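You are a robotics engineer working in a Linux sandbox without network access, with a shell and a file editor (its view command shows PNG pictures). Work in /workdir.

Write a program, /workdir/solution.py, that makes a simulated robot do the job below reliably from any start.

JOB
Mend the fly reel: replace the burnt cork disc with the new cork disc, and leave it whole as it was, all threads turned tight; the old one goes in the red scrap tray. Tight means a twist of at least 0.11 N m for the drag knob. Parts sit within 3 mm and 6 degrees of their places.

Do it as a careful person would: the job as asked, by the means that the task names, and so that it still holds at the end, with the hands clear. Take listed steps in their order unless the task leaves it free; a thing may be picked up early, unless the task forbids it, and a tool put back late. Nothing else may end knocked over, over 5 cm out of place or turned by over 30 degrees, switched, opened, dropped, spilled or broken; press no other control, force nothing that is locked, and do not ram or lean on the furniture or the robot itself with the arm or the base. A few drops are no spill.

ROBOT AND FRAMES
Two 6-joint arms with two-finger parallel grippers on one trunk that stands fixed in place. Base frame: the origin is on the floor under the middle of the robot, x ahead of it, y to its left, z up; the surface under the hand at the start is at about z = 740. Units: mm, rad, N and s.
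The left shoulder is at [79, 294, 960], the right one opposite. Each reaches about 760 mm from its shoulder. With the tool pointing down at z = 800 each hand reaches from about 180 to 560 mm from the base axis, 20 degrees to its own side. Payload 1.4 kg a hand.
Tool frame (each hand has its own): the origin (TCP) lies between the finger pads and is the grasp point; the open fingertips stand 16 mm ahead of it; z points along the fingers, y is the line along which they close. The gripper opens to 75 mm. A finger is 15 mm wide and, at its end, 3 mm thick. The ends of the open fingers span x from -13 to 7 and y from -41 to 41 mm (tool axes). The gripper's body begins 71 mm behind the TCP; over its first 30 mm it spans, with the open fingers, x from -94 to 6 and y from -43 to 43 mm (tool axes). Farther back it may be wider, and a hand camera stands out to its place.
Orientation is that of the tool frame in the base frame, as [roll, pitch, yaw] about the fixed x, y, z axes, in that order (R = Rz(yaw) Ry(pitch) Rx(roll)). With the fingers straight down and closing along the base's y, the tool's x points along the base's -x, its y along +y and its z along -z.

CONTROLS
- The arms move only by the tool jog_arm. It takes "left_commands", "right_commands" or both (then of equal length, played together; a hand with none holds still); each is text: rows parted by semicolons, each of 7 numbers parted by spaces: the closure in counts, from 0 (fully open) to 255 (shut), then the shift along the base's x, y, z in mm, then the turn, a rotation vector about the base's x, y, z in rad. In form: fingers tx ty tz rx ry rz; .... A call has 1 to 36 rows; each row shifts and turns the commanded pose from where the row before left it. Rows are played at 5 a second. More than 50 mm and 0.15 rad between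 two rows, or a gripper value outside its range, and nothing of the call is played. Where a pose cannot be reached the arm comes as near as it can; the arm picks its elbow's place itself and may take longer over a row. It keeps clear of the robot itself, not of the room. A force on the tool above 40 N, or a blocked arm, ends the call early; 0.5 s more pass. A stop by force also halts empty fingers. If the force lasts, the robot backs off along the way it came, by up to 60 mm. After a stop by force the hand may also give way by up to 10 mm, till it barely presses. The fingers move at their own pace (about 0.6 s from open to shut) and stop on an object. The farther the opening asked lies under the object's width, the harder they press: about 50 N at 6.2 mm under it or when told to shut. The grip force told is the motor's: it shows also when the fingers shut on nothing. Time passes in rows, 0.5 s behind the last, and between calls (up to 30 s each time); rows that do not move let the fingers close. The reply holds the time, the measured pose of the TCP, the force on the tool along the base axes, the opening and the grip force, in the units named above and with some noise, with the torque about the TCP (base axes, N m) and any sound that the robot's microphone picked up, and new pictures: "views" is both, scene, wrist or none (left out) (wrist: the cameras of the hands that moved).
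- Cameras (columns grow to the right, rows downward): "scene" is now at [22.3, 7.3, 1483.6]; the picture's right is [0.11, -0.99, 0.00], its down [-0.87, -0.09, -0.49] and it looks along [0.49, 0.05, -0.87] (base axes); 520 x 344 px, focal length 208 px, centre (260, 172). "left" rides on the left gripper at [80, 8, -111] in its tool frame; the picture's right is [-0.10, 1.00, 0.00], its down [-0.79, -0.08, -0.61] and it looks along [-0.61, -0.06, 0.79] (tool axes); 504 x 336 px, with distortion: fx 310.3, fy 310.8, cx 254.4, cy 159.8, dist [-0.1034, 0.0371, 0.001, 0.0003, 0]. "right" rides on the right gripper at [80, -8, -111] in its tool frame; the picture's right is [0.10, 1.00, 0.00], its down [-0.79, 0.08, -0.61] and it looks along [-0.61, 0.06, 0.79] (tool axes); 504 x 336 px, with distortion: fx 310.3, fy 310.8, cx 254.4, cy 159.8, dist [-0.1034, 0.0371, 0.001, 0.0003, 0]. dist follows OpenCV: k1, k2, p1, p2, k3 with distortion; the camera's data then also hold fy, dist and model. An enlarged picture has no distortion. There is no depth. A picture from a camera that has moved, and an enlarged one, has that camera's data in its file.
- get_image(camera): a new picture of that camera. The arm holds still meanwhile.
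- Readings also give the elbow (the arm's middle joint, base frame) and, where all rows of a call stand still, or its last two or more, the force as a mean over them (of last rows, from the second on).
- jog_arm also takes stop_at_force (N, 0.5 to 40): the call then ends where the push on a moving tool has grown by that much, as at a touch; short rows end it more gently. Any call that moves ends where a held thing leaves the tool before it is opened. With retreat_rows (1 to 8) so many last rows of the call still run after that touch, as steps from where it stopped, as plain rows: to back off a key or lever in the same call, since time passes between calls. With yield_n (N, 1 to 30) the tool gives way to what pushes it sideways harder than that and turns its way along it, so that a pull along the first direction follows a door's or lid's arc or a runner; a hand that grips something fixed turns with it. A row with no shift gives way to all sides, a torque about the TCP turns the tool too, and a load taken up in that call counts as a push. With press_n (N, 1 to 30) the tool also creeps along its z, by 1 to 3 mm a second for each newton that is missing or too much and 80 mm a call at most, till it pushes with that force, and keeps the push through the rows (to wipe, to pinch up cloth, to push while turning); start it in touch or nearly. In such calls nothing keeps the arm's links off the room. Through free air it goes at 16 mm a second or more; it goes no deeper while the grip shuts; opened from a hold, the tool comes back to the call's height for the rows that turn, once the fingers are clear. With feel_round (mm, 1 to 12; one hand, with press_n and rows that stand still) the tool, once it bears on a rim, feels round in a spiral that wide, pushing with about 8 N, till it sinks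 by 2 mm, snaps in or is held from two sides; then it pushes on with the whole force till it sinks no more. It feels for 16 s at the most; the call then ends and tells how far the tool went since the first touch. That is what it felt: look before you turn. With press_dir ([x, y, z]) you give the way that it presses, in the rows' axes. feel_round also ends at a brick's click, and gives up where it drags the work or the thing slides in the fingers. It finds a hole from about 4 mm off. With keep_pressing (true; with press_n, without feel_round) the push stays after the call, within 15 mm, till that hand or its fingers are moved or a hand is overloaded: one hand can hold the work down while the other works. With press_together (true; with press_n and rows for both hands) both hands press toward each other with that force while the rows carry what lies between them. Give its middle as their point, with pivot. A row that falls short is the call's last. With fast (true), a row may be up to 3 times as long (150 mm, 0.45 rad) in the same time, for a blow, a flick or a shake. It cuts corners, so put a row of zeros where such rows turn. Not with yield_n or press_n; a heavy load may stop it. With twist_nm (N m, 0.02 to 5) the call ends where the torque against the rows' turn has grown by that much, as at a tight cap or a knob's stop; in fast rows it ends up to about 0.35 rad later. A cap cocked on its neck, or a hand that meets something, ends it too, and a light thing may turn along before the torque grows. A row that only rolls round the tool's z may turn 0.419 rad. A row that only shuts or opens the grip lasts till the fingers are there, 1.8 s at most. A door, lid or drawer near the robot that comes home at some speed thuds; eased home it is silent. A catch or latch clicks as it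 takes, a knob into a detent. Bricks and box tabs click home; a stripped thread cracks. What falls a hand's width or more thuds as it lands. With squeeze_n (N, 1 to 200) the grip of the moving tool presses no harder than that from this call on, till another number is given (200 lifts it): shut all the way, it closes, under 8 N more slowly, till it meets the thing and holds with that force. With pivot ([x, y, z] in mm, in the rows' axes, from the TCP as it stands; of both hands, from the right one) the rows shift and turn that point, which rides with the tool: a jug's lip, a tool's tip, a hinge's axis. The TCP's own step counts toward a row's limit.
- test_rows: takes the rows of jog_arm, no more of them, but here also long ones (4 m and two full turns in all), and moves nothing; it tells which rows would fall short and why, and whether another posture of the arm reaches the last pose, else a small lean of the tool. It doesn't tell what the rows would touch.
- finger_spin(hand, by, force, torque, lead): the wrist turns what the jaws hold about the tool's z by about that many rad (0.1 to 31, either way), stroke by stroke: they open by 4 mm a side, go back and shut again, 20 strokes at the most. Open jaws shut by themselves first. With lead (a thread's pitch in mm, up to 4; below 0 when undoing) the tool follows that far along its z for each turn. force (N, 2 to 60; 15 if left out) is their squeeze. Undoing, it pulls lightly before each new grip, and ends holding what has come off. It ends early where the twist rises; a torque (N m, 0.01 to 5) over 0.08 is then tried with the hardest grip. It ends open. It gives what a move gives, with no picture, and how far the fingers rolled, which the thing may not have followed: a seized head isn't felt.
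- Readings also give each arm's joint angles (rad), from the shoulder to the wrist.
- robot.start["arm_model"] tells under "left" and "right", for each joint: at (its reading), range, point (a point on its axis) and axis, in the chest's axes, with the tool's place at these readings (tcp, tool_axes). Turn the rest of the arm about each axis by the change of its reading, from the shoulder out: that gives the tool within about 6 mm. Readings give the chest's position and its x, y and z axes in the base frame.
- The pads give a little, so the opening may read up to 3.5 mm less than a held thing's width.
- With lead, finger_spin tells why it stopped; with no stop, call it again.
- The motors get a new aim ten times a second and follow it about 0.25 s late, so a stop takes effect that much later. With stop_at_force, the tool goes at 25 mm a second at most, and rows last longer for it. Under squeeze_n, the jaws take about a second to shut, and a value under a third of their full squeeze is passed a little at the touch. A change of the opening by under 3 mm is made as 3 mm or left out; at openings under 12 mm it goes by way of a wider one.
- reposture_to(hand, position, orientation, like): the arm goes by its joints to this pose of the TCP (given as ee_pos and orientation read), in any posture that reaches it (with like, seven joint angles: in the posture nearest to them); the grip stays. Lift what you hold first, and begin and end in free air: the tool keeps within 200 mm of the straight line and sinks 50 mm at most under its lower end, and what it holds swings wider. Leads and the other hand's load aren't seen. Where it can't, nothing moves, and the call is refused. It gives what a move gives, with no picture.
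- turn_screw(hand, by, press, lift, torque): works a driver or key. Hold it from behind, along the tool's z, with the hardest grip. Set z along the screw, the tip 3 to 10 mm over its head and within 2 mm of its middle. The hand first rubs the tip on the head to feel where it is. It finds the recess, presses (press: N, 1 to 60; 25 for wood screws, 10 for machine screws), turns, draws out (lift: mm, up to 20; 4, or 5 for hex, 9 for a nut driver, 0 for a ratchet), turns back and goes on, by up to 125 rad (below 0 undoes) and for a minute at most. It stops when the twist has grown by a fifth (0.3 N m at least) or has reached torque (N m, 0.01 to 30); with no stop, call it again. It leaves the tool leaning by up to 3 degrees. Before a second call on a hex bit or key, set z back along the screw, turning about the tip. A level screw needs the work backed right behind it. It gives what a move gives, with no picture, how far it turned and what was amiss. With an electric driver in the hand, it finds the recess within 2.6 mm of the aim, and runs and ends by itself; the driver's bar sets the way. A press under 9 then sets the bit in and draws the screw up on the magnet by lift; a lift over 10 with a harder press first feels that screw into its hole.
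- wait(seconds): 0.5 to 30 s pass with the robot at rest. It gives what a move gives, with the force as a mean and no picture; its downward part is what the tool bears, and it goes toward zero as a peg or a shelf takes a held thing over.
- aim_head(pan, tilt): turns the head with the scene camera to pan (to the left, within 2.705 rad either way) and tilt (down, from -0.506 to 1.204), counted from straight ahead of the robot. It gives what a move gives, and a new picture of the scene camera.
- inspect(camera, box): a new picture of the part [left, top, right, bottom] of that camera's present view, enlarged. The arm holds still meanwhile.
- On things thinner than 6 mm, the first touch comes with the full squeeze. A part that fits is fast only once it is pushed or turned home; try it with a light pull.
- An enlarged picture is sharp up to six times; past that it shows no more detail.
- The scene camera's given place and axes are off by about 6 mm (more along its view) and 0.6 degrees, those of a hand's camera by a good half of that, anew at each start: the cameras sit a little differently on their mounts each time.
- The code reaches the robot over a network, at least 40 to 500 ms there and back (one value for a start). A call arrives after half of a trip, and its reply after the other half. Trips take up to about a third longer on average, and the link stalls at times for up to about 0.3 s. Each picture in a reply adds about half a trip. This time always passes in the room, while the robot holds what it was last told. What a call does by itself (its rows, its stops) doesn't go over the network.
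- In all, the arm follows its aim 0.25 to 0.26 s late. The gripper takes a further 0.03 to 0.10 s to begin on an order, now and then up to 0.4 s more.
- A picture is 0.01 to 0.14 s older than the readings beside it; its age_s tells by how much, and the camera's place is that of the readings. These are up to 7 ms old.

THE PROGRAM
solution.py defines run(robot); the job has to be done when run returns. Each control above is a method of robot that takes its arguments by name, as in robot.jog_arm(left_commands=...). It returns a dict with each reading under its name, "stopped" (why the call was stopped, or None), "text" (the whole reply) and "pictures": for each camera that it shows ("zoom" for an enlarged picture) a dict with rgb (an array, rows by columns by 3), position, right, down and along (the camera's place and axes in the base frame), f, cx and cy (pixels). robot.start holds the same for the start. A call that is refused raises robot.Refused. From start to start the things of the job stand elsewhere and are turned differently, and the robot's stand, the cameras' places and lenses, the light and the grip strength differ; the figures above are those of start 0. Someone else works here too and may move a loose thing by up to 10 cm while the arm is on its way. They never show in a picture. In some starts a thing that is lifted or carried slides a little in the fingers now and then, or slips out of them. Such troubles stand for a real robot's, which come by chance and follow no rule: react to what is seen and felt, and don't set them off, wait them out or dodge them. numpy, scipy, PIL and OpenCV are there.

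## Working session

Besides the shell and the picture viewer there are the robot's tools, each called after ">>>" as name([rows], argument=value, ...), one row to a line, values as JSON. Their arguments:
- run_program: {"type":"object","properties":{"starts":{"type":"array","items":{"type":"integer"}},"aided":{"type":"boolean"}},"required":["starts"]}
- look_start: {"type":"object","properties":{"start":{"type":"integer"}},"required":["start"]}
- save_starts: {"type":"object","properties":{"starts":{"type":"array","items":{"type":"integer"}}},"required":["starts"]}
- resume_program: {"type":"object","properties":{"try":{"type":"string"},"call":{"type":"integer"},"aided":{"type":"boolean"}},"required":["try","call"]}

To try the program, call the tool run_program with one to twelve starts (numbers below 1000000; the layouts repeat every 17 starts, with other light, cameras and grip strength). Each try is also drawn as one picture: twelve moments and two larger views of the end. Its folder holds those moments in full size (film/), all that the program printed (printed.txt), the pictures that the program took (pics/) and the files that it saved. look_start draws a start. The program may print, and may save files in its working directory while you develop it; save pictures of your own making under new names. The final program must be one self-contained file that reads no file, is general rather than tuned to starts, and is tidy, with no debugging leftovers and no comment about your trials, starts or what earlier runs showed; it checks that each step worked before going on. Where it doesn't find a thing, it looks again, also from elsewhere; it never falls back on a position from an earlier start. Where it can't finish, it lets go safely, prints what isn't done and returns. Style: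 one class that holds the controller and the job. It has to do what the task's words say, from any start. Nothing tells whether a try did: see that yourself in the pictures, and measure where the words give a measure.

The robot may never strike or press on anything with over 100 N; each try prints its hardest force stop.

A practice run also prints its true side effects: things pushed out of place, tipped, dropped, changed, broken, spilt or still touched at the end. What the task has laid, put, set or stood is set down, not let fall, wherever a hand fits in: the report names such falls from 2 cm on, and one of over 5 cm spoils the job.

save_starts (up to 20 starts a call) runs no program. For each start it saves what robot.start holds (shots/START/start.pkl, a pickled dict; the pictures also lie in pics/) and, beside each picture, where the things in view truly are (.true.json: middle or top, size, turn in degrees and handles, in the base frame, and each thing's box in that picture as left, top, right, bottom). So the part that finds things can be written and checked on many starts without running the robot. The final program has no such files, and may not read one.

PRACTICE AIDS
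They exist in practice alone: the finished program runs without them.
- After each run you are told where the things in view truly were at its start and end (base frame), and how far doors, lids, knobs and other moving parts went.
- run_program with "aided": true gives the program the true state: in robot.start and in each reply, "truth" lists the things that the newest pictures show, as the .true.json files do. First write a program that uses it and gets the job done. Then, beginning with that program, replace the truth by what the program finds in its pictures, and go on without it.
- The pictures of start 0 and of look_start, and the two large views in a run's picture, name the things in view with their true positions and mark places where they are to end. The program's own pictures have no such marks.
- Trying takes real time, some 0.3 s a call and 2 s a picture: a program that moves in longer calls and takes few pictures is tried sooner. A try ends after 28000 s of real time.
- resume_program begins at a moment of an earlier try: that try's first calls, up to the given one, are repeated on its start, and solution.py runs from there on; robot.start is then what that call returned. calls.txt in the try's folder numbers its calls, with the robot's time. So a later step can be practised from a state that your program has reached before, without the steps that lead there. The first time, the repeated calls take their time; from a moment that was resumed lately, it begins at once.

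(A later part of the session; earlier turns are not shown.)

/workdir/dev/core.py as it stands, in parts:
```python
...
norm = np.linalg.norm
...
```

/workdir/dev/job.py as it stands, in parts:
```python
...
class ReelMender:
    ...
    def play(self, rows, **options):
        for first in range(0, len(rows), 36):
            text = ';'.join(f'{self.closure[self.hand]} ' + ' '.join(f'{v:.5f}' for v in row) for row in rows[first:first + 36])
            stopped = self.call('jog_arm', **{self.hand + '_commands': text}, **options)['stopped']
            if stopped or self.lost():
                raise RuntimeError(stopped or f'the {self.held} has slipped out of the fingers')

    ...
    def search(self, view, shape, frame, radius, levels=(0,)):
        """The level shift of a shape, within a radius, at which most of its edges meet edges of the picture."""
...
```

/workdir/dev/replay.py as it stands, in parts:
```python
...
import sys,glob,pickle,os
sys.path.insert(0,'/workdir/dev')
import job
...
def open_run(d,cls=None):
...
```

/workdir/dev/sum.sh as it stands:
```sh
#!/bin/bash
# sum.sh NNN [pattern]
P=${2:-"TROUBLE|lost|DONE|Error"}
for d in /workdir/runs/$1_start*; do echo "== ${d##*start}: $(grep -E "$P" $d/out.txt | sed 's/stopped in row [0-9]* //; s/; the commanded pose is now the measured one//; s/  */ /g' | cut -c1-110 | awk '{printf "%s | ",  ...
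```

>>> run_program(starts=[0,1,3,5], aided=true)

```text
start 0: the program ran to its end; ended at 1074 s after 794 calls; force stops 0; side effects: none; picture: runs/015_start0/film.png
truly, at the start (base frame, mm): reel frame middle [383.0, 2.0, 769.0], turned -111.0 degrees; new cork disc middle [434.0, 373.0, 760.0], turned -114.0 degrees; reel spool middle [378.0, 4.0, 771.0], turned -111.0 degrees; drag knob middle [378.0, 4.0, 797.0], turned -111.0 degrees; red scrap tray top [499.0, -157.0, 744.0], turned 96.0 degrees; reel service board middle [474.0, 309.0, 750.0], turned -114.0 degrees; scrap tray middle [499.0, -157.0, 751.0], turned -84.0 degrees; leaflet middle [713.0, 116.0, 873.0], turned -90.0 degrees
truly, at the end (base frame, mm): reel frame middle [377.0, 26.0, 769.0], turned 118.0 degrees; new cork disc middle [382.0, 29.0, 756.0], turned 59.0 degrees; ratchet plate middle [382.0, 29.0, 766.0], turned 122.0 degrees; reel spool middle [382.0, 29.0, 771.0], turned 119.0 degrees; drag knob middle [382.0, 29.0, 797.0], turned -117.0 degrees; burnt cork disc middle [499.0, -157.0, 748.0], turned -108.0 degrees; red scrap tray top [498.0, -157.0, 744.0], turned 96.0 degrees; reel service board middle [473.0, 309.0, 750.0], turned -114.0 degrees

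start 1: the program ran to its end; ended at 1070 s after 859 calls; force stops 0; side effects: none; picture: runs/015_start1/film.png
truly, at the start (base frame, mm): reel frame middle [327.0, 176.0, 769.0], turned -128.0 degrees; new cork disc middle [363.0, 416.0, 760.0], turned -84.0 degrees; reel spool middle [323.0, 180.0, 771.0], turned -128.0 degrees; drag knob middle [323.0, 180.0, 797.0], turned -128.0 degrees; red scrap tray top [418.0, -146.0, 744.0], turned 107.0 degrees; reel service board middle [429.0, 381.0, 750.0], turned -84.0 degrees; scrap tray middle [418.0, -146.0, 751.0], turned -73.0 degrees; leaflet middle [667.0, 137.0, 873.0], turned -88.0 degrees
truly, at the end (base frame, mm): reel frame middle [326.0, 192.0, 769.0], turned -154.0 degrees; new cork disc middle [323.0, 198.0, 756.0], turned -157.0 degrees; reel spool middle [323.0, 198.0, 771.0], turned -156.0 degrees; drag knob middle [323.0, 198.0, 797.0], turned -48.0 degrees; burnt cork disc middle [417.0, -152.0, 748.0], turned -154.0 degrees; red scrap tray top [418.0, -146.0, 744.0], turned 107.0 degrees; reel service board middle [429.0, 382.0, 750.0], turned -84.0 degrees

start 3: the program ran to its end; ended at 1002 s after 787 calls; force stops 0; side effects: none; picture: runs/015_start3/film.png
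truly, at the start (base frame, mm): reel frame middle [331.0, -1.0, 769.0], turned -62.0 degrees; new cork disc middle [348.0, 362.0, 760.0], turned -104.0 degrees; reel spool middle [325.0, -4.0, 771.0], turned -62.0 degrees; drag knob middle [325.0, -4.0, 797.0], turned -62.0 degrees; red scrap tray top [464.0, -193.0, 744.0], turned 116.0 degrees; scrap tray middle [464.0, -193.0, 751.0], turned -64.0 degrees; reel service board middle [398.0, 306.0, 750.0], turned -104.0 degrees; leaflet middle [670.0, 26.0, 873.0], turned -95.0 degrees
truly, at the end (base frame, mm): reel frame middle [330.0, -8.0, 769.0], turned -78.0 degrees; new cork disc middle [325.0, -9.0, 756.0], turned 177.0 degrees; reel spool middle [325.0, -8.0, 771.0], turned -80.0 degrees; drag knob middle [324.0, -9.0, 797.0], turned 61.0 degrees; burnt cork disc middle [464.0, -194.0, 748.0], turned -93.0 degrees; red scrap tray top [464.0, -193.0, 744.0], turned 116.0 degrees; reel service board middle [398.0, 306.0, 750.0], turned -104.0 degrees; scrap tray middle [464.0, -193.0, 751.0], turned -64.0 degrees

start 5: the program ran to its end; ended at 1460 s after 879 calls; force stops 0; side effects: none; picture: runs/015_start5/film.png
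truly, at the start (base frame, mm): reel frame middle [450.0, -130.0, 769.0], turned -60.0 degrees; new cork disc middle [386.0, 196.0, 760.0], turned -93.0 degrees; reel spool middle [445.0, -133.0, 771.0], turned -60.0 degrees; drag knob middle [445.0, -133.0, 797.0], turned -60.0 degrees; red scrap tray top [446.0, -297.0, 744.0], turned 87.0 degrees; scrap tray middle [446.0, -297.0, 751.0], turned -93.0 degrees; reel service board middle [445.0, 151.0, 750.0], turned -93.0 degrees
truly, at the end (base frame, mm): reel frame middle [445.0, -135.0, 769.0], turned -85.0 degrees; new cork disc middle [439.0, -135.0, 756.0], turned -148.0 degrees; reel spool middle [439.0, -135.0, 771.0], turned -85.0 degrees; drag knob middle [439.0, -135.0, 797.0], turned -112.0 degrees; burnt cork disc middle [445.0, -300.0, 748.0], turned -80.0 degrees; red scrap tray top [446.0, -301.0, 744.0], turned 87.0 degrees; scrap tray middle [446.0, -301.0, 751.0], turned -93.0 degrees
```

```bash
cd /workdir; dev/sum.sh 015; cat > dev/tt.py <<'EOF'
"""compact table of the tightening"""
import sys,re,ast,glob
for d in sorted(glob.glob(f'/workdir/runs/{sys.argv[1]}_start*')):
    L=open(d+'/out.txt').read().split('\n'); i=[k for k,l in enumerate(L) if 'PUT ON knob' in l]
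    if not i: continue
    out=[]; last=None; f0=None
    for l in L[i[-1]:]:
        if 'rise of knob' in l: r=l.split()[4]
        if 'turned t' in l: tz=ast.literal_eval(re.search(r' T (\[.*?\])',l).group(1))[2]; out.append(f'[{tz}]')
        if 'truth' in l and 'reel spool' in l:
            T={t[0]:t[2] for t in ast.literal_eval(l[l.index('['):])}; f=T['reel frame']; f0=f if f0 is None else f0
            w=lambda a:round((a+180)%360-180)
            out.append(f"r{r} k{w(T['drag knob']-f)} f{w(f-f0)} s{w(T['reel spool']-f)}")
    print(d[-8:],' '.join(out[-int(sys.argv[2]) if len(sys.argv)>2 else 0:]))
EOF
python3 dev/tt.py 015
```

```text
== 0: 420 TROUBLE (left hand): the held thing left the tool | 422 lost spool [402.9 153.68 740. ] [372.79 15.14 741.64] | 794 DONE | 
== 1: 460 TROUBLE the plate does not come to rest over the spindle | 461 lost None [0. 0. 0.] [325.06 177.07 741.37] | 859 DONE | 
== 3: 787 DONE | 
== 5: 477 TROUBLE the spool does not slide down the spindle | 479 lost None [0. 0. 0.] [ 452.8 -136.28 739.07] | 513 TROUBLE the spool does not slide down the spindle | 515 lost None [0. 0. 0.] [ 448.36 -138.46 740.55] | 533 TROUBLE the spool does not slide down the spindle | 535 lost None [0. 0. 0.] [ 448.46 -138.36 740.44] | 879 DONE | 
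5_start0 r6.42 k167 f0 s1 [0.01] r5.93 k-27 f0 s1 [0.01] r5.4 k138 f0 s1 [0.02] r4.8 k-56 f0 s1 [0.03] r4.22 k108 f0 s1 [0.02] r3.75 k-86 f0 s1 [0.02] r3.28 k79 f0 s1 [0.01] r2.51 k-114 f0 s1 [-0.03] r2.06 k49 f0 s1 [0.04] r1.5 k-145 f0 s1 [0.02] r1.07 k19 f0 s1 [-0.01] r-0.15 k-174 f0 s1 [0.08] r-0.14 k165 f-1 s1 [0.14] r-0.19 k143 f-1 s0 [0.18] r-0.27 k137 f-3 s0 [0.26] r-0.24 k129 f-17 s0 [0.2] r-0.1 k129 f-24 s0 [0.26] r-0.07 k129 f-45 s1 [0.2] r0.07 k128 f-52 s1 [0.37] r0.48 k126 f-71 s0 [0.29] r0.62 k126 f-80 s0 [0.24] r0.52 k125 f-101 s0 [0.16] r0.56 k125 f-110 s0 [0.21] r0.88 k125 f-132 s1
5_start1 r6.07 k147 f0 s-1 [0.02] r5.73 k-46 f0 s-1 [0.08] r4.92 k118 f0 s-1 [-0.04] r4.43 k-75 f0 s-1 [-0.04] r3.72 k89 f0 s-1 [0.0] r3.15 k-102 f0 s-1 [-0.01] r2.57 k62 f0 s-1 [0.01] r1.86 k-130 f-1 s-1 [-0.03] r1.44 k34 f0 s-1 [0.02] r0.94 k-160 f0 s-1 [0.0] r0.33 k25 f0 s-2 [0.01] r0.5 k3 f-1 s-1 [0.01] r0.37 k-19 f-1 s-1 [0.01] r0.26 k-42 f-1 s-1 [0.02] r0.03 k-64 f-1 s-1 [-0.02] r0.07 k-87 f-1 s-1 [-0.01] r0.21 k-108 f-2 s-1 [0.01] r0.2 k-131 f-2 s-1 [0.05] r-0.08 k-154 f-2 s-1 [0.02] r-0.03 k-177 f-2 s-1 [0.01] r-0.17 k161 f-2 s-2 [0.05] r-0.01 k141 f-3 s-1 [0.13] r-0.24 k120 f-4 s-2 [0.24] r-0.38 k108 f-13 s-2 [0.24] r-0.31 k106 f-26 s-2
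5_start3 r6.37 k178 f0 s-1 [0.04] r5.79 k-16 f0 s-1 [0.03] r5.29 k147 f0 s-2 [0.02] r4.75 k-47 f0 s-2 [0.0] r4.2 k117 f0 s-2 [0.03] r3.64 k-76 f0 s-2 [0.03] r3.16 k88 f-1 s-1 [0.01] r2.41 k-106 f-1 s-1 [0.03] r1.85 k58 f-1 s-1 [-0.04] r1.38 k-136 f-1 s-1 [0.04] r0.73 k28 f-1 s-1 [0.0] r-0.36 k-129 f-1 s-1 [0.06] r-0.37 k-152 f-1 s-1 [0.05] r-0.55 k-175 f-1 s-1 [0.11] r-0.05 k165 f-1 s-2 [0.23] r-0.52 k147 f-3 s-1 [0.24] r-0.46 k139 f-18 s-2
5_start5 r6.49 k10 f0 s0 [0.03] r5.42 k176 f0 s0 [0.03] r4.91 k-18 f0 s0 [-0.02] r4.51 k149 f-1 s1 [0.01] r3.76 k-45 f-1 s0 [0.0] r3.29 k121 f-1 s0 [0.02] r2.76 k-72 f-2 s1 [-0.01] r2.19 k94 f-2 s1 [0.02] r1.66 k-100 f-2 s0 [0.01] r1.12 k65 f-2 s0 [0.0] r0.09 k-129 f-3 s1 [0.08] r-0.09 k167 f-3 s1 [0.07] r-0.19 k145 f-3 s1 [0.06] r-0.25 k123 f-3 s0 [0.1] r-0.02 k101 f-3 s0 [0.08] r-0.12 k79 f-3 s0 [0.06] r-0.14 k57 f-3 s0 [0.07] r-0.18 k35 f-4 s1 [0.08] r-0.18 k13 f-4 s0 [0.14] r-0.3 k-8 f-5 s0 [0.28] r-0.27 k-26 f-6 s0 [0.25] r-0.17 k-27 f-27 s0
```

```bash
cd /workdir && f(){ sed 's/  */ /g; s/\[ /[/g; s/ \]/]/g' | cut -c1-${1:-150}; }; sed -n '/PUT ON spool/,/^515 /p' runs/015_start5/out.txt | grep -v TEXT | f 175 | head -50; echo; sed -n '/PUT ON plate/,/^461 /p' runs/015_start1/out.txt | f; grep TIGHT runs/015_start0/out.txt | awk '{printf "%s ", $3}'
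```

```text
463 PUT ON spool
465 see reel 0.76 [452.8 -136.28 739.07] [0.04 0.01] -57.5 in tool [-1.79 -89.13 119.76]
469 see reel 0.89 [450.57 -136.29 739.93] [-0. -0.] -57.7 in tool [-0.83 2.58 106.17]
470 see held spool 0.88 [452.94 -136.96 801.69] [-0.12 -0.11] -57.4 in tool [-0.2 0.04 44.41]
470 miss [0.05 -0.06]
471 down 56 [0.32 -0.03 58.89] t 793.9 [452.93 -136.64 842.36] [-0.29 -0.17 88.19] F [0.5, 0.4, -0.4] T [-0.02, 0.06, 0.0] gap 33.1 38.1
472 down 50 [0.5 0.37 50.83] t 795.6 [453.19 -136.16 834.31] [-0.18 -0.06 88.19] F [0.3, 0.4, -0.2] T [0.0, 0.02, -0.01] gap 33.1 37.8
473 down 43 [-0.28 0.18 42.89] t 797.3 [452.56 -136.18 826.36] [-0. 0.16 88.31] F [-1.1, -0.2, -0.1] T [0.01, 0.02, 0.0] gap 33.1 38.0
474 down 37 [0.23 0.26 37.11] t 798.9 [453.02 -136.1 820.59] [-0.06 0.16 88.2] F [0.3, 0.2, -0.8] T [0.02, 0.02, 0.0] gap 33.1 37.7
475 down 30 [0.91 0.25 35.62] t 800.4 [453.61 -136.1 819.1] [-0.18 0.17 88.19] F [0.5, 1.0, 2.0] T [0.08, 0.06, 0.02] gap 33.1 38.1
476 down 30 [1.28 -0.4 35.43] t 802.0 [453.9 -136.7 818.91] [-0.29 0.23 88.19] F [4.4, 2.9, 5.6] T [0.07, 0.1, 0.02] gap 33.1 38.1
477 down 30 [1.22 -0.07 35.14] t 803.5 [453.69 -136.41 818.61] [-0.47 0.17 88.18] F [3.5, 1.4, 7.2] T [0.04, 0.08, 0.05] gap 33.1 37.4
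477 TROUBLE the spool does not slide down the spindle
479 lost None [0. 0. 0.] [452.8 -136.28 739.07]
479 PUT ON spool
481 see reel 0.75 [448.36 -138.46 740.55] [0.04 0.07] -58.0 in tool [3.78 86.04 116.53]
489 see reel 0.92 [450.61 -136.2 740.71] [-0. -0.] -58.3 in tool [-2.59 -2.69 106.75]
490 see held spool 0.89 [447.63 -138.42 803.07] [-0.07 -0.11] -57.8 in tool [-0.21 0.07 44.38]
490 miss [-1.16 0.09]
497 see reel 0.95 [450.23 -136.22 740.85] [0. 0.] -58.3 in tool [-3.79 -2.77 106.28]
498 see held spool 0.86 [447.28 -139.29 802.74] [0.01 0.18] -57.7 in tool [-0.23 0.06 44.42]
498 miss [-1.35 -0.4]
505 see reel 0.95 [450.45 -135.84 740.87] [0. 0.] -58.2 in tool [-3.41 -2.36 105.2]
506 see held spool 0.87 [447.9 -138.68 801.69] [0.1 0.08] -57.7 in tool [-0.21 0.08 44.39]
506 miss [-0.06 0.63]
507 down 56 [0.31 -0.17 57.94] t 841.2 [448.61 -138.76 842.88] [-0.19 0.11 87.79] F [-0.5, 0.6, -1.2] T [-0.02, 0.04, -0.03] gap 33.1 38.3
508 down 50 [0.52 0.04 50.36] t 843.0 [448.85 -138.69 835.3] [-0.14 -0.07 87.62] F [0.7, 1.2, -0.2] T [-0.02, 0.03, 0.02] gap 33.1 37.7
509 down 43 [0.45 0.34 43.01] t 844.5 [448.83 -138.21 827.95] [-0.08 0.16 87.62] F [-0.7, 0.1, -0.1] T [-0.02, 0.04, 0.0] gap 33.1 37.7
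510 down 37 [-0.83 0.08 36.85] t 846.1 [447.69 -138.43 821.78] [0.09 0.21 87.63] F [3.1, 2.4, -0.6] T [-0.02, 0.05, 0.05] gap 33.1 37.9
511 down 30 [-0.4 -0.03 34.16] t 847.6 [448.07 -138.54 819.1] [0.04 0.22 87.63] F [-0.1, -0.1, 2.0] T [0.07, 0.01, -0.01] gap 33.1 38.2
512 down 30 [-0.2 -0.03 33.96] t 849.0 [448.27 -138.54 818.9] [0.04 0.22 87.63] F [-0.6, 0.2, 2.7] T [0.06, 0.04, 0.03] gap 33.1 38.1
513 down 30 [0.06 -0.2 33.76] t 850.3 [448.35 -138.75 818.7] [-0.2 0.16 87.5] F [0.3, 0.7, 5.3] T [0.06, 0.06, 0.01] gap 33.1 37.7
513 TROUBLE the spool does not slide down the spindle
515 lost None [0. 0. 0.] [448.36 -138.46 740.55]
515 PUT ON spool
517 see reel 0.74 [448.46 -138.36 740.44] [0.05 0.06] -58.0 in tool [-1.08 87.86 117.54]
525 see reel 0.96 [450.02 -135.6 740.93] [-0. -0.] -58.2 in tool [-3.43 -1.31 107.26]
526 see held spool 0.86 [448.25 -138.35 803.8] [-0.13 0.18] -57.6 in tool [-0.23 0.09 44.41]
526 miss [-0.02 0.2]
527 down 56 [-0.54 0.02 57.14] t 871.0 [448.03 -138.36 842.] [0.03 0.27 87.4] F [-1.3, -0.1, 0.7] T [0.01, 0.01, 0.02] gap 33.1 38.1
528 down 50 [0.56 0.35 48.98] t 872.5 [448.86 -138.1 833.83] [-0.32 0.16 87.39] F [-1.3, -0.8, 0.0] T [0.02, 0.03, -0.01] gap 33.1 38.0
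529 down 43 [0.14 0.07 43.41] t 874.1 [448.63 -138.31 828.26] [-0.08 0.28 87.62] F [2.4, 0.9, -0.6] T [0.03, 0.02, -0.01] gap 33.1 37.8
530 down 37 [0.11 0.82 38.01] t 875.6 [448.59 -137.73 822.86] [-0.08 0.05 87.74] F [3.5, 1.8, -1.4] T [-0.04, 0.06, 0.02] gap 33.1 38.1
531 down 30 [0.45 -0.1 33.34] t 877.4 [448.84 -138.64 818.19] [-0.19 0.05 87.73] F [1.7, 1.4, 2.6] T [-0.02, 0.16, -0.03] gap 33.1 37.3
532 down 30 [0.25 0.5 33.35] t 878.7 [448.56 -137.95 818.21] [-0.31 0.17 87.73] F [0.8, 1.0, 4.1] T [-0.02, 0.21, 0.04] gap 33.1 37.9
533 down 30 [0.55 -0.04 33.16] t 880.1 [448.85 -138.45 818.01] [-0.31 0.22 87.62] F [1.9, 1.9, 4.6] T [-0.1, 0.29, -0.01] gap 33.1 38.5
533 TROUBLE the spool does not slide down the spindle
535 lost None [0. 0. 0.] [448.46 -138.36 740.44]
535 PUT ON spool
537 see reel 0.76 [450.34 -134.72 741.44] [0.03 -0.] -57.5 in tool [-4.82 -81.38 118.3]

412 PUT ON plate
414 see reel 0.87 [325.25 177.99 740.71] [0.02 0.02] -126.8 in tool [0.86 0.46 90.92]
421 see reel 0.82 [324.89 177.95 741.4] [-0.03 0.] -128.0 in tool [-1.1 -1.18 81.32]
422 see held plate 0.77 [324.5 180.14 804.92] [0.14 0.1] -126.9 in tool [0.78 0.1 17.82]
422 miss [-0.7 1.88]
427 see reel 0.77 [324.68 176.97 741.56] [-0.03 0.01] -127.2 in tool [-0.01 -0.75 81.05]
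428 see held plate 0.73 [324.6 177.93 804.78] [0.16 -0.27] -126.9 in tool [0.73 0.07 17.86]
428 miss [0.19 0.73]
435 see reel 0.79 [324.73 177.16 741.2] [-0.02 -0.01] -127.3 in tool [2.86 0.05 82.31]
436 see held plate 0.73 [326.06 176.09 805.78] [-0.18 0.04] -126.7 in tool [0.91 0.23 17.74]
436 miss [1.35 -1.12]
443 see reel 0.8 [324.36 176.89 741.41] [-0.03 0.01] -127.8 in tool [-0.28 0.72 79.7]
444 see held plate 0.72 [323.57 176.83 803.17] [0.4 -0.26] -126.6 in tool [0.68 0.06 17.95]
444 miss [-0.8 -0.24]
451 see reel 0.81 [324.51 177.14 741.06] [-0.01 0.01] -128.5 in tool [1.52 0.02 82.07]
452 see held plate 0.72 [324.84 176.73 805.31] [-0.19 -0.09] -126.7 in tool [0.81 0.14 17.73]
452 miss [0.39 -0.62]
459 see reel 0.8 [325.06 177.07 741.37] [-0.04 0.01] -128.1 in tool [-0.76 1.36 79.31]
460 see held plate 0.65 [322.78 177.96 802.97] [0.02 0.11] -126.8 in tool [0.88 0.1 17.62]
460 miss [-2.49 0.06]
460 TROUBLE the plate does not come to rest over the spindle
461 lost None [0. 0. 0.] [325.06 177.07 741.37]
461 PUT ON plate
463 see reel 0.81 [324.65 177.68 740.56] [0.02 0.01] -127.1 in tool [1.43 0.08 89.08]
469 see reel 0.83 [324.34 177.68 741.32] [-0.02 0.02] -128.3 in tool [0.94 -0.87 79.91]
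470 see held plate 0.74 [324.72 177.81 803.54] [0.07 -0.19] -126.9 in tool [0.86 0.12 17.66]
470 miss [0.51 -0.29]
471 down 56 [0.54 -1.04 58.57] t 575.5 [325.33 176.02 817.54] [0.18 -0.34 -40.8] F [0.1, 0.8, 2.2] T [0.05, 0.02, -0.02] gap 19.1 27.3
472 down 49 [-0.17 0.08 49.32] t 577.0 [324.68 177.16 808.3] [0.01 -0.27 -40.69] F [0.1, -0.1, 0.4] T [0.02, 0.03, 0.02] gap 19.1 27.1
473 down 42 [-0.33 0.23 41.06] t 578.1 [324.65 177.27 800.03] [-0.2 0.15 -40.69] F [0.0, 0.5, 1.1] T [0.05, 0.01, -0.01] gap 19.1 27.2
474 down 36 [-0.17 -0.39 36.82] t 579.4 [324.74 176.67 795.79] [-0.09 -0.03 -40.8] F [0.8, 1.0, 0.3] T [0.07, 0.02, -0.02] gap 19.1 27.2
475 down 29 [0.41 0.62 27.51] t 580.8 [325.3 177.7 786.49] [-0.09 -0.14 -40.69] F [-0.9, -0.4, 0.4] T [0.03, 0.04, 0.01] gap 19.1 27.4
476 down 22 [0.2 0.22 22.26] t 582.0 [325.09 177.3 781.23] [-0.1 -0.14 -40.69] F [-1.4, 0.6, 0.5] T [0.01, 0.03, 0.01] gap 19.1 27.7
477 pressed t 583.6 [325. 176.79 781.04] [-0.1 -0.25 -40.8] F [-0.9, 0.7, 2.2] T [-0.03, -0.01, -0.01] gap 19.1 27.2
481 see reel 0.68 [324.41 177.19 741.55] [-0.08 -0.05] -127.8 in tool [-2.07 0.45 61.21]
481 rise of plate 1.31 0.51
481 rise 1.3081181898912746
481 truth [('reel frame', [327.0, 178.0, 769.0], -128.0, 0), ('ratchet plate', [322.0, 182.0, 766.0], -132.0, 0)]
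481 PICK spool left
485 see spool 0.85 [257.23 76.79 741.16] [0.03 0.03] -127.5 in tool [-0.35 -1.59 93.58]
489 see spool 0.68 [257.21 74.81 741.33] [0.11 0.05] -127.6 in tool [-0.85 -0.51 64.15]
496 see spool 0.7 [256.41 75.3 741.88] [0.08 0.14] -127.4 in tool [0.89 -1.45 44.76]
503 see spool 0.68 [255.65 74.83 741.2] [0.16 0.2] -127.3 in tool [0.29 -1.26 45.55]
504 gripped t 607.3 [256.48 74.93 786.44] [-0.13 0.05 -93.15] F [0.7, -1.0, 3.6] T [0.03, -0.06, 0.03] gap 33.0 35.5
508 see held spool 0.69 [255.44 76.19 807.81] [0.55 0.67] -127.4 in tool [0.76 -0.33 45.39]
508 truth [('reel frame', [327.0, 178.0, 769.0], -128.0, 0), ('reel spool', [250.0, 82.0, 828.0], -128.0, 1)]
508 PUT ON spool
510 see reel 0.75 [325.84 177.24 742.12] [0.05 0.04] -128.0 in tool [7.43 86.13 116.63]
518 see reel 0.8 [325.52 177.94 742.01] [0. -0.] -128.1 in tool [0.18 -0.04 108.54]
519 see held spool 0.7 [325.02 178.22 805.37] [0.2 -0.12] -127.5 in tool [1.06 -0.46 45.06]
519 miss [-0.81 1.27]
521 see reel 0.84 [325.58 177.47 741.97] [0. -0.] -128.0 in tool [0.54 -0.84 108.72]
522 see held spool 0.66 [325.92 176.68 804.87] [0.2 -0.15] -128.4 in tool [0.25 -0.33 45.82]
522 miss [-0.22 -0.45]
523 down 56 [3.41 -1.6 58.8] t 625.2 [329.02 175.42 846.74] [0.68 -0.01 -93.99] F [0.2, -0.6, 0.5] T [-0.02, 0.04, -0.01] gap 33.0 35.6
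524 down 50 [-0.45 0.2 50.03] t 626.5 [325.38 177.14 837.97] [0.4 0.05 -94.] F [-0.1, -0.4, 0.5] T [-0.02, 0.02, 0.0] gap 33.0 35.4
525 down 43 [-0.27 1.03 42.7] t 627.7 [325.64 177.87 830.63] [0.29 0.18 -93.95] F [-3.9, 1.5, -0.5] T [0.01, 0.01, 0.03] gap 33.0 35.9
526 down 37 [-0.44 -0.2 35.66] t 628.9 [325.65 176.33 823.59] [0.04 0.56 -93.66] F [-4.8, 3.6, -0.4] T [-0.03, -0.01, -0.04] gap 33.0 35.4
527 down 30 [0.59 -0.22 31.33] t 630.1 [326.31 176.56 819.26] [0.53 0.27 -93.82] F [0.0, 0.6, -0.7] T [0.01, 0.04, 0.06] gap 33.0 36.1
528 down 24 [-0.22 -0.62 23.5] t 631.5 [325.49 176.17 811.43] [0.53 0.26 -93.88] F [1.7, -0.5, -1.1] T [-0.01, 0.03, 0.02] gap 33.0 35.3
529 down 17 [0.55 -0.29 18.75] t 632.6 [326.26 176.49 806.68] [0.53 0.26 -93.82] F [-1.4, 0.1, 1.3] T [-0.01, -0.06, 0.01] gap 33.0 35.5
530 down 10 [-1.04 0.09 8.31] t 634.0 [325.04 176.82 796.25] [0.06 0.3 -94.13] F [0.1, -0.9, 0.9] T [-0.01, 0.0, 0.04] gap 33.0 35.6
531 pressed t 635.6 [324.83 177.05 794.23] [-0.13 0.03 -94.14] F [-1.0, -0.4, 1.4] T [-0.02, 0.01, 0.04] gap 33.0 35.3
535 see reel 0.69 [325.68 178.59 741.61] [0.02 0.04] -128.4 in tool [-0.04 2.41 76.38]
535 rise of spool 0.02 0.71
535 rise 0.023042076390515476
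535 truth [('reel frame', [327.0, 179.0, 769.0], -128.0, 0), ('reel spool', [322.0, 183.0, 771.0], -129.0, 0)]
535 PICK knob left
539 see knob 0.67 [290.03 276.41 740.42] [-0. -0.] -127.7 in tool [1.2 0.33 95.36]
543 see knob 0.88 [289.67 274.83 740.14] [0. -0.01] -127.7 in tool [0.42 -1.68 40.88]
548 see knob 0.9 [289.8 274.76 739.86] [0.01 -0.01] -127.7 in tool [-0.1 -0.11 41.09]
555 see knob 0.89 [289.83 275.59 740.02] [-0.01 -0.01] -127.7 in tool [-1.08 0.83 20.76]
557 see knob 0.93 [289.84 275.47 740.26] [0. -0.02] -127.7 in tool [-0.17 -0.18 20.85]
558 gripped t 659.2 [291.15 275.65 761.55] [-0.08 -0.35 -6.07] F [0.5, 0.2, 0.5] T [-0.04, -0.03, -0.01] gap 26.4 26.9
562 see held knob 0.87 [290.09 275.9 808.83] [0.22 0.02] -127.5 in tool [1.33 -0.08 21.27]
562 truth [('reel frame', [327.0, 179.0, 769.0], -128.0, 0), ('drag knob', [289.0, 280.0, 819.0], 38.0, 2)]
562 PUT ON knob
564 see reel 0.85 [324.4 177.41 739.55] [0.04 0.01] -128.8 in tool [6.13 -2. 93.5]
571 see reel 0.87 [325.12 178.44 739.84] [-0.09 0.02] -128.6 in tool [1.16 0.79 84.25]
572 see held knob 0.87 [324.42 178.03 802.83] [0.07 0.19] -146.3 in tool [1.32 -0.06 21.25]
572 miss [-0.72 -0.71]
579 see reel 0.84 [324.9 178.11 739.88] [-0.06 -0.03] -128.7 in tool [1.38 -1.09 83.31]
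580 see held knob 0.89 [325.24 178.95 802.16] [0.21 -0.13] -145.9 in tool [1.45 -0.03 21.03]
580 miss [0.33 0.55]
581 down 59 [2.32 -0.84 60.91] t 677.8 [328.38 176.73 821.83] [0.08 -0.48 -25.09] F [-0.7, 0.5, 0.0] T [0.0, 0.01, 0.0] gap 26.4 26.9
582 down 56 [0.14 -0.56 55.85] t 678.9 [326.16 177.03 816.77] [0.07 -0.59 -25.09] F [0.7, -0.9, 0.3] T [0.01, 0.05, 0.02] gap 26.4 26.6
583 pressed t 680.7 [326.55 177.53 815.5] [0.25 -0.6 -25.09] F [1.6, -0.4, 2.2] T [0.18, 0.0, -0.05] gap 26.4 27.1
587 see reel 0.86 [325.03 178.37 740.56] [-0.17 -0.05] -128.6 in tool [-1.43 -0.22 96.84]
587 rise of knob 6.74 0.88
587 rise 6.738419385472795
587 truth [('reel frame', [327.0, 179.0, 769.0], -128.0, 0), ('drag knob', [322.0, 183.0, 803.0], 19.0, 0)]
589 see reel 0.83 [325.04 178.2 739.28] [-0.03 -0.] -128.5 in tool [2.45 -0.46 97.92]
597 see reel 0.82 [324.5 179.81 738.94] [-0.11 -0.18] -128.6 in tool [-1.04 -0.52 93.91]
599 see reel 0.77 [324.14 179.33 739.16] [-0.13 -0.26] -128.7 in tool [0.7 0.04 73.07]
599 rise of knob 6.07 0.77
599 truth [('reel frame', [327.0, 179.0, 769.0], -128.0, 0), ('reel spool', [322.0, 183.0, 771.0], -129.0, 0), ('drag knob', [322.0, 183.0, 803.0], 19
600 gripped t 696.7 [324.77 180.18 811.59] [-0.01 -0.06 72.44] F [-0.3, -1.4, 0.3] T [0.06, -0.01, 0.0] gap 26.7 55.8
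601 turned t 703.9 [323.62 177.25 811.45] [0.22 -0.81 -122.44] F [1.1, -2.0, 9.8] T [-0.04, 0.16, 0.02] gap 26.4 56.0
608 see reel 0.78 [323.67 178.81 739.03] [-0.2 -0.25] -128.9 in tool [0.25 0.69 74.11]
608 rise of knob 5.73 0.54
608 truth [('reel frame', [327.0, 180.0, 769.0], -128.0, 0), ('reel spool', [321.0, 183.0, 771.0], -129.0, 0), ('drag knob', [322.0, 183.0, 802.0], -1
609 gripped t 716.3 [324.28 179.27 813.16] [-0.13 0.18 72.79] F [-0.3, -0.3, 0.4] T [-0.02, -0.01, 0.0] gap 26.7 56.1
610 turned t 723.5 [324.03 177.39 813.33] [-0.3 -0.58 -121.43] F [-0.2, -0.8, 12.1] T [-0.13, 0.02, 0.08] gap 26.4 56.1
617 see reel 0.8 [324.23 179.57 739.18] [-0.12 -0.23] -128.8 in tool [-1.05 -0.46 73.1]
617 rise of knob 4.92 0.71
617 truth [('reel frame', [327.0, 180.0, 769.0], -128.0, 0), ('reel spool', [322.0, 183.0, 771.0], -129.0, 0), ('drag knob', [322.0, 183.0, 802.0], -1
618 gripped t 735.6 [324.19 178.77 812.76] [0.02 0.12 72.95] F [-0.2, -0.5, 0.2] T [-0.07, -0.03, 0.0] gap 26.4 56.2
619 turned t 742.8 [324.31 178.62 812.95] [-0.2 -0.52 -121.65] F [0.4, 0.0, 9.6] T [-0.04, 0.09, -0.04] gap 26.4 56.0
625 see reel 0.8 [323.92 179.71 739.23] [-0.05 -0.29] -128.8 in tool [-0.77 0.24 73.12]
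625 rise of knob 4.43 0.72
625 truth [('reel frame', [326.0, 180.0, 769.0], -128.0, 0), ('reel spool', [322.0, 184.0, 771.0], -129.0, 0), ('drag knob', [322.0, 184.0, 801.0], 15
626 gripped t 754.1 [324.57 179.99 812.57] [-0.03 0.06 72.96] F [0.8, -0.7, 0.2] T [0.0, 0.03, -0.03] gap 26.7 56.5
627 turned t 761.4 [324.11 178.33 812.54] [-0.15 -0.63 -121.77] F [-1.3, 0.1, 8.9] T [-0.05, -0.01, -0.04] gap 26.7 56.5
633 see reel 0.83 [323.7 179.13 739.3] [-0.04 -0.28] -129.1 in tool [-0.19 -0.27 72.39]
633 rise of knob 3.72 0.67
633 truth [('reel frame', [326.0, 180.0, 769.0], -128.0, 0), ('reel spool', [322.0, 184.0, 771.0], -129.0, 0), ('drag knob', [322.0, 184.0, 801.0], -3
634 gripped t 772.7 [323.67 179.58 811.69] [-0.25 0.19 72.85] F [1.1, -1.1, 0.1] T [-0.01, 0.08, 0.0] gap 26.4 56.1
635 turned t 779.9 [323.51 178.21 811.34] [-0.3 -0.64 -121.37] F [0.2, -0.3, 9.9] T [-0.12, 0.0, 0.0] gap 26.1 55.8
642 see reel 0.8 [323.27 179.51 739.23] [0.01 -0.27] -129.1 in tool [-0.31 0.05 71.59]
642 rise of knob 3.15 0.79
642 truth [('reel frame', [326.0, 180.0, 769.0], -128.0, 0), ('reel spool', [321.0, 184.0, 771.0], -129.0, 0), ('drag knob', [321.0, 184.0, 800.0], 13
643 gripped t 791.9 [323.7 179.38 811.2] [0.01 -0.1 72.9] F [-1.7, 1.4, 0.2] T [-0.07, 0.02, 0.0] gap 26.7 56.1
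644 turned t 799.1 [323.61 178.49 810.9] [-0.22 -0.24 -121.48] F [0.3, -0.2, 11.6] T [0.0, 0.05, -0.01] gap 26.7 56.3
654 see reel 0.8 [323.32 179.33 739.58] [0.04 -0.27] -129.2 in tool [-0.21 -1.78 71.23]
661 see reel 0.79 [323.34 179.62 739.49] [0.01 -0.25] -129.2 in tool [-0.22 -0.19 71.2]
661 rise of knob 2.57 0.69
661 truth [('reel frame', [326.0, 181.0, 769.0], -128.0, 0), ('reel spool', [322.0, 184.0, 771.0], -129.0, 0), ('drag knob', [322.0, 184.0, 800.0], -6
662 gripped t 818.6 [324.09 179.37 810.7] [0.13 -0.11 72.78] F [0.4, -0.3, 0.4] T [0.03, 0.0, 0.03] gap 26.1 56.6
663 turned t 825.8 [324.17 179.07 810.57] [0.23 -0.7 -121.87] F [-0.2, 0.1, 12.4] T [-0.1, 0.01, 0.01] gap 26.1 56.2
671 see reel 0.81 [324. 180.35 739.6] [-0.06 -0.25] -129.1 in tool [-1.41 -1.37 69.48]
674 see reel 0.82 [323.79 180.76 739.4] [-0.05 -0.25] -129.1 in tool [-0.47 -0.57 69.87]
674 rise of knob 1.86 0.74
674 truth [('reel frame', [326.0, 181.0, 769.0], -129.0, 0), ('reel spool', [322.0, 184.0, 771.0], -130.0, 0), ('drag knob', [322.0, 184.0, 799.0], 10
675 gripped t 840.6 [324.44 180.6 809.5] [0.04 0.06 72.96] F [-1.0, 0.1, -0.4] T [0.01, -0.05, -0.02] gap 26.7 55.8
676 turned t 847.8 [323.88 179.47 809.87] [-0.05 -0.69 -121.82] F [1.5, -1.1, 9.5] T [-0.02, 0.24, -0.03] gap 26.7 56.4
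683 see reel 0.8 [323.57 181.3 739.42] [-0.01 -0.25] -129.0 in tool [-0.21 -0.49 69.94]
683 rise of knob 1.44 0.74
683 truth [('reel frame', [326.0, 181.0, 769.0], -128.0, 0), ('reel spool', [322.0, 185.0, 771.0], -129.0, 0), ('drag knob', [322.0, 185.0, 799.0], -9
684 gripped t 859.9 [323.84 180.92 809.8] [-0.03 0.07 73.24] F [-2.5, 0.8, -0.2] T [-0.04, 0.04, -0.01] gap 26.1 55.7
685 turned t 867.0 [323.98 180.14 809.89] [-0.36 -0.4 -121.49] F [1.1, -0.7, 10.1] T [0.07, 0.05, 0.02] gap 26.1 56.5
695 see reel 0.83 [323.57 181.39 739.49] [0.08 -0.26] -129.0 in tool [-0.07 -0.6 68.91]
695 rise of knob 0.94 0.82
695 truth [('reel frame', [326.0, 182.0, 769.0], -128.0, 0), ('reel spool', [322.0, 186.0, 771.0], -129.0, 0), ('drag knob', [322.0, 186.0, 798.0], 72
696 gripped t 881.8 [323.67 180.79 808.54] [0.01 -0.02 63.97] F [0.5, 0.8, -0.7] T [0.02, 0.1, -0.05] gap 26.4 56.3
697 turned t 888.4 [323.04 179.12 808.67] [-0.1 -0.26 -112.14] F [1.1, -1.2, 9.7] T [-0.08, 0.17, 0.0] gap 26.4 56.2
706 see reel 0.79 [324.32 181.35 740.47] [0.19 -0.19] -129.1 in tool [-0.66 -0.14 67.6]
706 rise of knob 0.33 0.84
706 truth [('reel frame', [326.0, 182.0, 769.0], -128.0, 0), ('reel spool', [322.0, 186.0, 771.0], -130.0, 0), ('drag knob', [321.0, 186.0, 798.0], -1
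707 gripped t 900.0 [323.43 181.32 807.94] [0. -0. -10.07] F [0.2, -0.5, -0.1] T [0.06, 0.01, 0.01] gap 26.7 56.3
708 turned t 903.2 [323.82 180.96 807.39] [-0.46 -0.06 -32.26] F [0.6, -1.7, 18.6] T [0.07, 0.01, 0.01] gap 26.7 56.6
717 see reel 0.81 [324.53 181.66 740.02] [0.12 -0.09] -129.2 in tool [0.24 -0.22 69.74]
717 rise of knob 0.5 0.84
717 truth [('reel frame', [326.0, 182.0, 769.0], -129.0, 0), ('reel spool', [322.0, 186.0, 771.0], -130.0, 0), ('drag knob', [321.0, 186.0, 798.0], -1
717 TIGHT 0.1 0.01 0.41
718 gripped t 912.3 [324.64 181.53 809.54] [-0.01 -0.12 -9.78] F [-1.8, 0.5, 0.6] T [0.04, -0.06, 0.0] gap 26.7 56.4
719 turned t 915.5 [324.84 180.34 808.81] [-0.18 -0.07 -32.49] F [-0.7, 0.6, 17.0] T [0.0, -0.08, 0.01] gap 26.7 56.2
728 see reel 0.79 [324.09 181.49 740.34] [0.17 -0.16] -129.1 in tool [-0.54 -0.52 68.38]
728 rise of knob 0.37 0.82
728 truth [('reel frame', [326.0, 182.0, 769.0], -129.0, 0), ('reel spool', [322.0, 186.0, 771.0], -130.0, 0), ('drag knob', [321.0, 186.0, 797.0], -1
728 TIGHT -0.1 0.01 0.36
729 gripped t 924.7 [324.15 181.02 808.63] [0.11 0.03 -9.67] F [0.6, -0.4, -0.4] T [0.06, 0.05, -0.01] gap 26.1 55.8
730 turned t 927.9 [324.92 181.66 807.9] [-0.16 0.32 -32.2] F [-0.8, -1.2, 16.6] T [0.14, -0.21, 0.01] gap 26.1 56.2
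736 see reel 0.79 [324.63 182.25 740.44] [0.06 -0.15] -129.1 in tool [-1.29 0.29 68.4]
736 rise of knob 0.26 0.82
736 truth [('reel frame', [326.0, 183.0, 769.0], -129.0, 0), ('reel spool', [322.0, 186.0, 771.0], -130.0, 0), ('drag knob', [322.0, 186.0, 797.0], -1
736 TIGHT 0.0 0.01 0.27
737 gripped t 934.5 [324.15 181.62 808.54] [0.16 -0.09 -9.55] F [1.0, -1.0, -0.9] T [0.09, -0.03, -0.02] gap 26.4 55.9
738 turned t 937.7 [324.63 181.45 807.92] [-0.07 -0.09 -32.08] F [0.2, -0.7, 16.5] T [0.12, -0.1, 0.02] gap 26.4 56.2
745 see reel 0.76 [324.69 182.62 740.47] [0.15 -0.21] -129.4 in tool [-0.11 0.28 68.02]
745 rise of knob 0.03 0.86
745 truth [('reel frame', [326.0, 183.0, 769.0], -129.0, 0), ('reel spool', [322.0, 186.0, 771.0], -130.0, 0), ('drag knob', [322.0, 187.0, 797.0], 16
745 TIGHT 0.3 0.02 0.12
746 gripped t 945.4 [324.5 182.55 808.72] [-0.23 0. -9.55] F [0.0, 0.2, -0.3] T [0.04, -0.03, 0.01] gap 26.7 56.0
747 turned t 948.5 [324.8 182.38 807.61] [-0.35 -0.18 -31.92] F [-0.6, -2.4, 17.8] T [0.23, 0.02, -0.02] gap 26.7 56.5
752 see reel 0.79 [324.37 183.32 740.64] [0.13 -0.23] -129.7 in tool [-0.32 -0.31 67.26]
752 rise of knob 0.07 0.82
752 truth [('reel frame', [326.0, 183.0, 769.0], -129.0, 0), ('reel spool', [322.0, 187.0, 771.0], -130.0, 0), ('drag knob', [322.0, 187.0, 797.0], 14
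752 TIGHT 0.3 -0.02 0.07
753 gripped t 954.2 [324.5 182.95 807.92] [0.02 0.23 -9.78] F [-0.3, -0.1, -0.1] T [0.05, -0.03, 0.03] gap 26.7 55.6
754 turned t 957.4 [324.8 182.48 806.92] [-0.22 0.11 -32.26] F [-0.1, -1.0, 17.4] T [0.11, -0.17, -0.01] gap 26.7 55.9
762 see reel 0.8 [324.74 183.16 740.19] [0.1 -0.11] -130.0 in tool [-0.75 -0.48 68.83]
762 rise of knob 0.21 0.81
762 truth [('reel frame', [326.0, 184.0, 769.0], -130.0, 0), ('reel spool', [322.0, 187.0, 771.0], -131.0, 0), ('drag knob', [322.0, 188.0, 797.0], 12
762 TIGHT 0.3 -0.01 0.11
763 gripped t 965.8 [324.31 183.76 809.42] [0.05 -0.02 -9.15] F [-1.6, -0.1, -0.4] T [0.05, 0.0, -0.01] gap 26.1 56.5
764 turned t 969.0 [324.5 183.19 808.3] [-0.31 -0.32 -31.28] F [1.2, -0.6, 17.6] T [0.18, -0.01, 0.01] gap 26.1 56.0
774 see reel 0.81 [324.46 183.72 740.07] [0.14 -0.16] -130.6 in tool [-0.74 -0.08 67.48]
774 rise of knob 0.2 0.85
774 truth [('reel frame', [326.0, 185.0, 769.0], -130.0, 0), ('reel spool', [322.0, 188.0, 771.0], -131.0, 0), ('drag knob', [322.0, 189.0, 797.0], 99
774 TIGHT 0.6 0.01 0.12
775 gripped t 979.0 [324.2 183.46 807.62] [0.13 0.34 -9.67] F [0.3, 0.4, -0.2] T [0.02, 0.0, 0.01] gap 26.4 56.1
776 turned t 982.1 [324.29 183.38 806.83] [-0.06 0.04 -32.03] F [0.5, -1.1, 17.7] T [0.13, -0.06, 0.05] gap 26.4 56.6
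784 see reel 0.77 [325.09 184.25 740.23] [0.1 -0.1] -130.6 in tool [-0.41 0.47 68.58]
784 rise of knob -0.08 0.78
784 truth [('reel frame', [327.0, 185.0, 769.0], -130.0, 0), ('reel spool', [322.0, 188.0, 771.0], -131.0, 0), ('drag knob', [322.0, 189.0, 797.0], 76
784 TIGHT -0.0 0.05 0.0
785 gripped t 990.4 [325.29 183.98 808.73] [-0.12 -0.06 -9.21] F [2.4, -0.6, -0.2] T [0.1, 0.06, 0.0] gap 26.7 55.8
786 turned t 993.6 [325.39 183.3 807.71] [-0.31 -0.37 -31.4] F [0.1, -1.1, 17.5] T [0.16, -0.06, 0.02] gap 26.7 56.4
795 see reel 0.78 [325.15 183.78 740.18] [0.12 -0.15] -130.7 in tool [-0.05 -0.96 68.51]
795 rise of knob -0.03 0.78
795 truth [('reel frame', [327.0, 185.0, 769.0], -130.0, 0), ('reel spool', [322.0, 188.0, 771.0], -131.0, 0), ('drag knob', [322.0, 188.0, 797.0], 53
795 TIGHT 0.1 0.02 0.0
796 gripped t 1002.8 [325.28 184.79 808.74] [-0.12 -0.17 -9.21] F [1.0, -0.9, -0.5] T [-0.05, 0.07, 0.0] gap 26.7 55.6
797 turned t 1005.9 [325.48 184.51 807.7] [-0.23 0.03 -31.4] F [-1.6, -0.6, 15.9] T [0.11, -0.15, 0.01] gap 26.7 56.1
807 see reel 0.8 [325.25 184.51 740.73] [0.1 -0.02] -131.4 in tool [1.11 0.39 67.45]
807 rise of knob -0.17 0.69
807 truth [('reel frame', [327.0, 186.0, 769.0], -130.0, 0), ('reel spool', [323.0, 190.0, 771.0], -132.0, 0), ('drag knob', [322.0, 190.0, 797.0], 31
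807 TIGHT 0.8 0.01 0.0
808 gripped t 1015.8 [325.7 184.17 807.67] [0.09 -0.31 -9.03] F [0.8, -0.1, 0.7] T [-0.14, -0.05, 0.0] gap 26.4 56.0
809 turned t 1018.9 [325.8 182.98 806.91] [-0.19 -0.1 -31.17] F [-0.6, 1.6, 16.8] T [-0.22, -0.03, 0.05] gap 26.4 55.8
816 see reel 0.83 [325.49 185.37 740.36] [0.19 0.01] -131.5 in tool [-0.02 0.09 68.44]
816 rise of knob -0.01 0.66
816 truth [('reel frame', [327.0, 185.0, 769.0], -131.0, 0), ('reel spool', [323.0, 190.0, 771.0], -132.0, 0), ('drag knob', [322.0, 189.0, 797.0], 10
816 TIGHT 0.0 0.05 0.0
817 gripped t 1026.4 [326.07 185.2 809.24] [-0.18 -0.17 -9.03] F [0.9, 0.1, -0.3] T [0.09, 0.06, 0.04] gap 26.4 56.2
818 turned t 1029.6 [326.01 183.89 808.47] [-0.2 -0.14 -30.08] F [-0.2, -1.6, 18.2] T [0.21, -0.17, 0.13] gap 26.4 56.1
824 see reel 0.82 [325.37 187.06 740.47] [0.1 -0.04] -133.3 in tool [0.2 0.49 67.57]
824 rise of knob -0.24 0.64
824 truth [('reel frame', [327.0, 187.0, 769.0], -132.0, 0), ('reel spool', [323.0, 191.0, 771.0], -134.0, 0), ('drag knob', [323.0, 191.0, 797.0], -1
824 TIGHT 1.8 0.13 0.0
825 gripped t 1036.2 [325.27 185.69 808.15] [0.17 0.04 -9.15] F [-1.4, -0.8, -0.3] T [0.03, 0.03, 0.02] gap 26.7 55.9
826 turned t 1039.4 [324.59 186.5 807.38] [0.2 -0.01 -29.39] F [0.9, -1.1, 16.8] T [0.16, -0.08, 0.24] gap 26.7 56.0
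835 see reel 0.83 [325.53 188.97 740.8] [0.09 -0.07] -142.4 in tool [-0.09 2.29 68.52]
842 see reel 0.8 [325.52 189.25 740.69] [0.16 -0.08] -142.4 in tool [-0.12 0.09 67.83]
842 rise of knob -0.38 0.68
842 truth [('reel frame', [326.0, 189.0, 769.0], -141.0, 0), ('reel spool', [323.0, 194.0, 771.0], -143.0, 0), ('drag knob', [323.0, 194.0, 797.0], -3
842 TIGHT 9.1 0.24 0.0
843 gripped t 1053.3 [325.49 189.17 808.62] [-0.21 0.08 -8.75] F [-0.2, -0.4, 0.6] T [0.07, -0.05, -0.01] gap 26.7 56.1
844 turned t 1056.5 [325.11 191.18 807.2] [0.22 0.26 -29.5] F [-0.3, -0.2, 17.9] T [0.06, -0.06, 0.24] gap 26.1 56.5
854 see reel 0.81 [326.14 193.1 740.32] [0.09 -0.13] -155.5 in tool [1.66 4.38 70.01]
857 see reel 0.78 [325.58 193.43 740.2] [0.2 -0.05] -154.8 in tool [0.26 -0.36 68.55]
857 rise of knob -0.31 0.79
857 truth [('reel frame', [326.0, 192.0, 769.0], -154.0, 0), ('reel spool', [323.0, 198.0, 771.0], -156.0, 0), ('drag knob', [323.0, 198.0, 797.0], -4
857 TIGHT 12.4 0.24 0.0
859 DONE
0.3 1.0 1.6 -22.2 7.1 -15.5 7.2 -16.2 8.6 -14.7 9.3 165.3 
```

```bash
cd /workdir/dev && cat > /tmp/t.py <<'EOF'
import sys; sys.path.insert(0,'/workdir/dev')
from replay import *
S=[]
for i in (0,1,3,5):
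    c=open_run(f'015_start{i}'); seq=[]
    for e in c.log:
        k=[k for k in e[2] if k.endswith('commands')]
        if e[1]=='jog_arm':
            R=np.array([[float(x) for x in r.split()] for r in e[2][k[0]].split(';')])
            if len(R)==1 and norm(R[0,1:4])<9: seq.append(R[0,1:]); continue
        if e[1]=='inspect' and seq: S.append(np.array(seq))
        seq=[]
print(len(S),np.bincount([len(s) for s in S]))
for k in range(6):
    A=np.array([s[k] for s in S if len(s)>k]); print(k,len(A),'xy',np.percentile(norm(A[:,:2],axis=1),[50,90]),'z',np.percentile(abs(A[:,2]),[50,90]),'rot',np.percentile(norm(A[:,3:],axis=1),[50,90])*1000)
for s in [s for s in S if len(s)>=5][10:50:10]: print(' '.join(str(r[:3].round(1)).replace('  ',' ') for r in s))
EOF
python3 /tmp/t.py
```

```text
351 [  0 100  59  36  29  74  53]
0 351 xy [1.44 2.73] z [1.05 3.37] rot [ 8.14 16.1 ]
1 251 xy [0.88 1.64] z [0.72 1.96] rot [5.01 8.76]
2 192 xy [0.9  1.58] z [0.81 1.89] rot [4.42 7.47]
3 156 xy [0.86 1.51] z [0.81 1.83] rot [4.48 7.11]
4 127 xy [0.78 1.24] z [0.78 1.63] rot [4.19 6.85]
5 53 xy [0.83 1.31] z [0.84 1.66] rot [4.2  7.21]
[-0.  0.8 0.3] [-0.1 0.7 0.3] [ 0.7 -1.3 2.4] [ 0.5 -0.2 0.1] [-0.1 0.4 -1.2] [-0.4 0.2 -1.1]
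[0.8 1. 1.2] [ 0.7 -0.7 -0. ] [ 0.  0.6 -0. ] [-0.2 -0.4 -1.8] [-1.  0.7 0.2]
[-1. -0.4 0.6] [ 0.1 -0.7 -0.7] [ 0.2 -1.1 -1.5] [ 0.5 0.4 -0. ] [ 0.1 1.8 -0.7]
[-0.7 0.4 -2.7] [ 1.4 -0.6 1.3] [ 0.8 0.3 -0.5] [-0.1 0.9 -0.4] [-0.8 -0.2 0.3]
```

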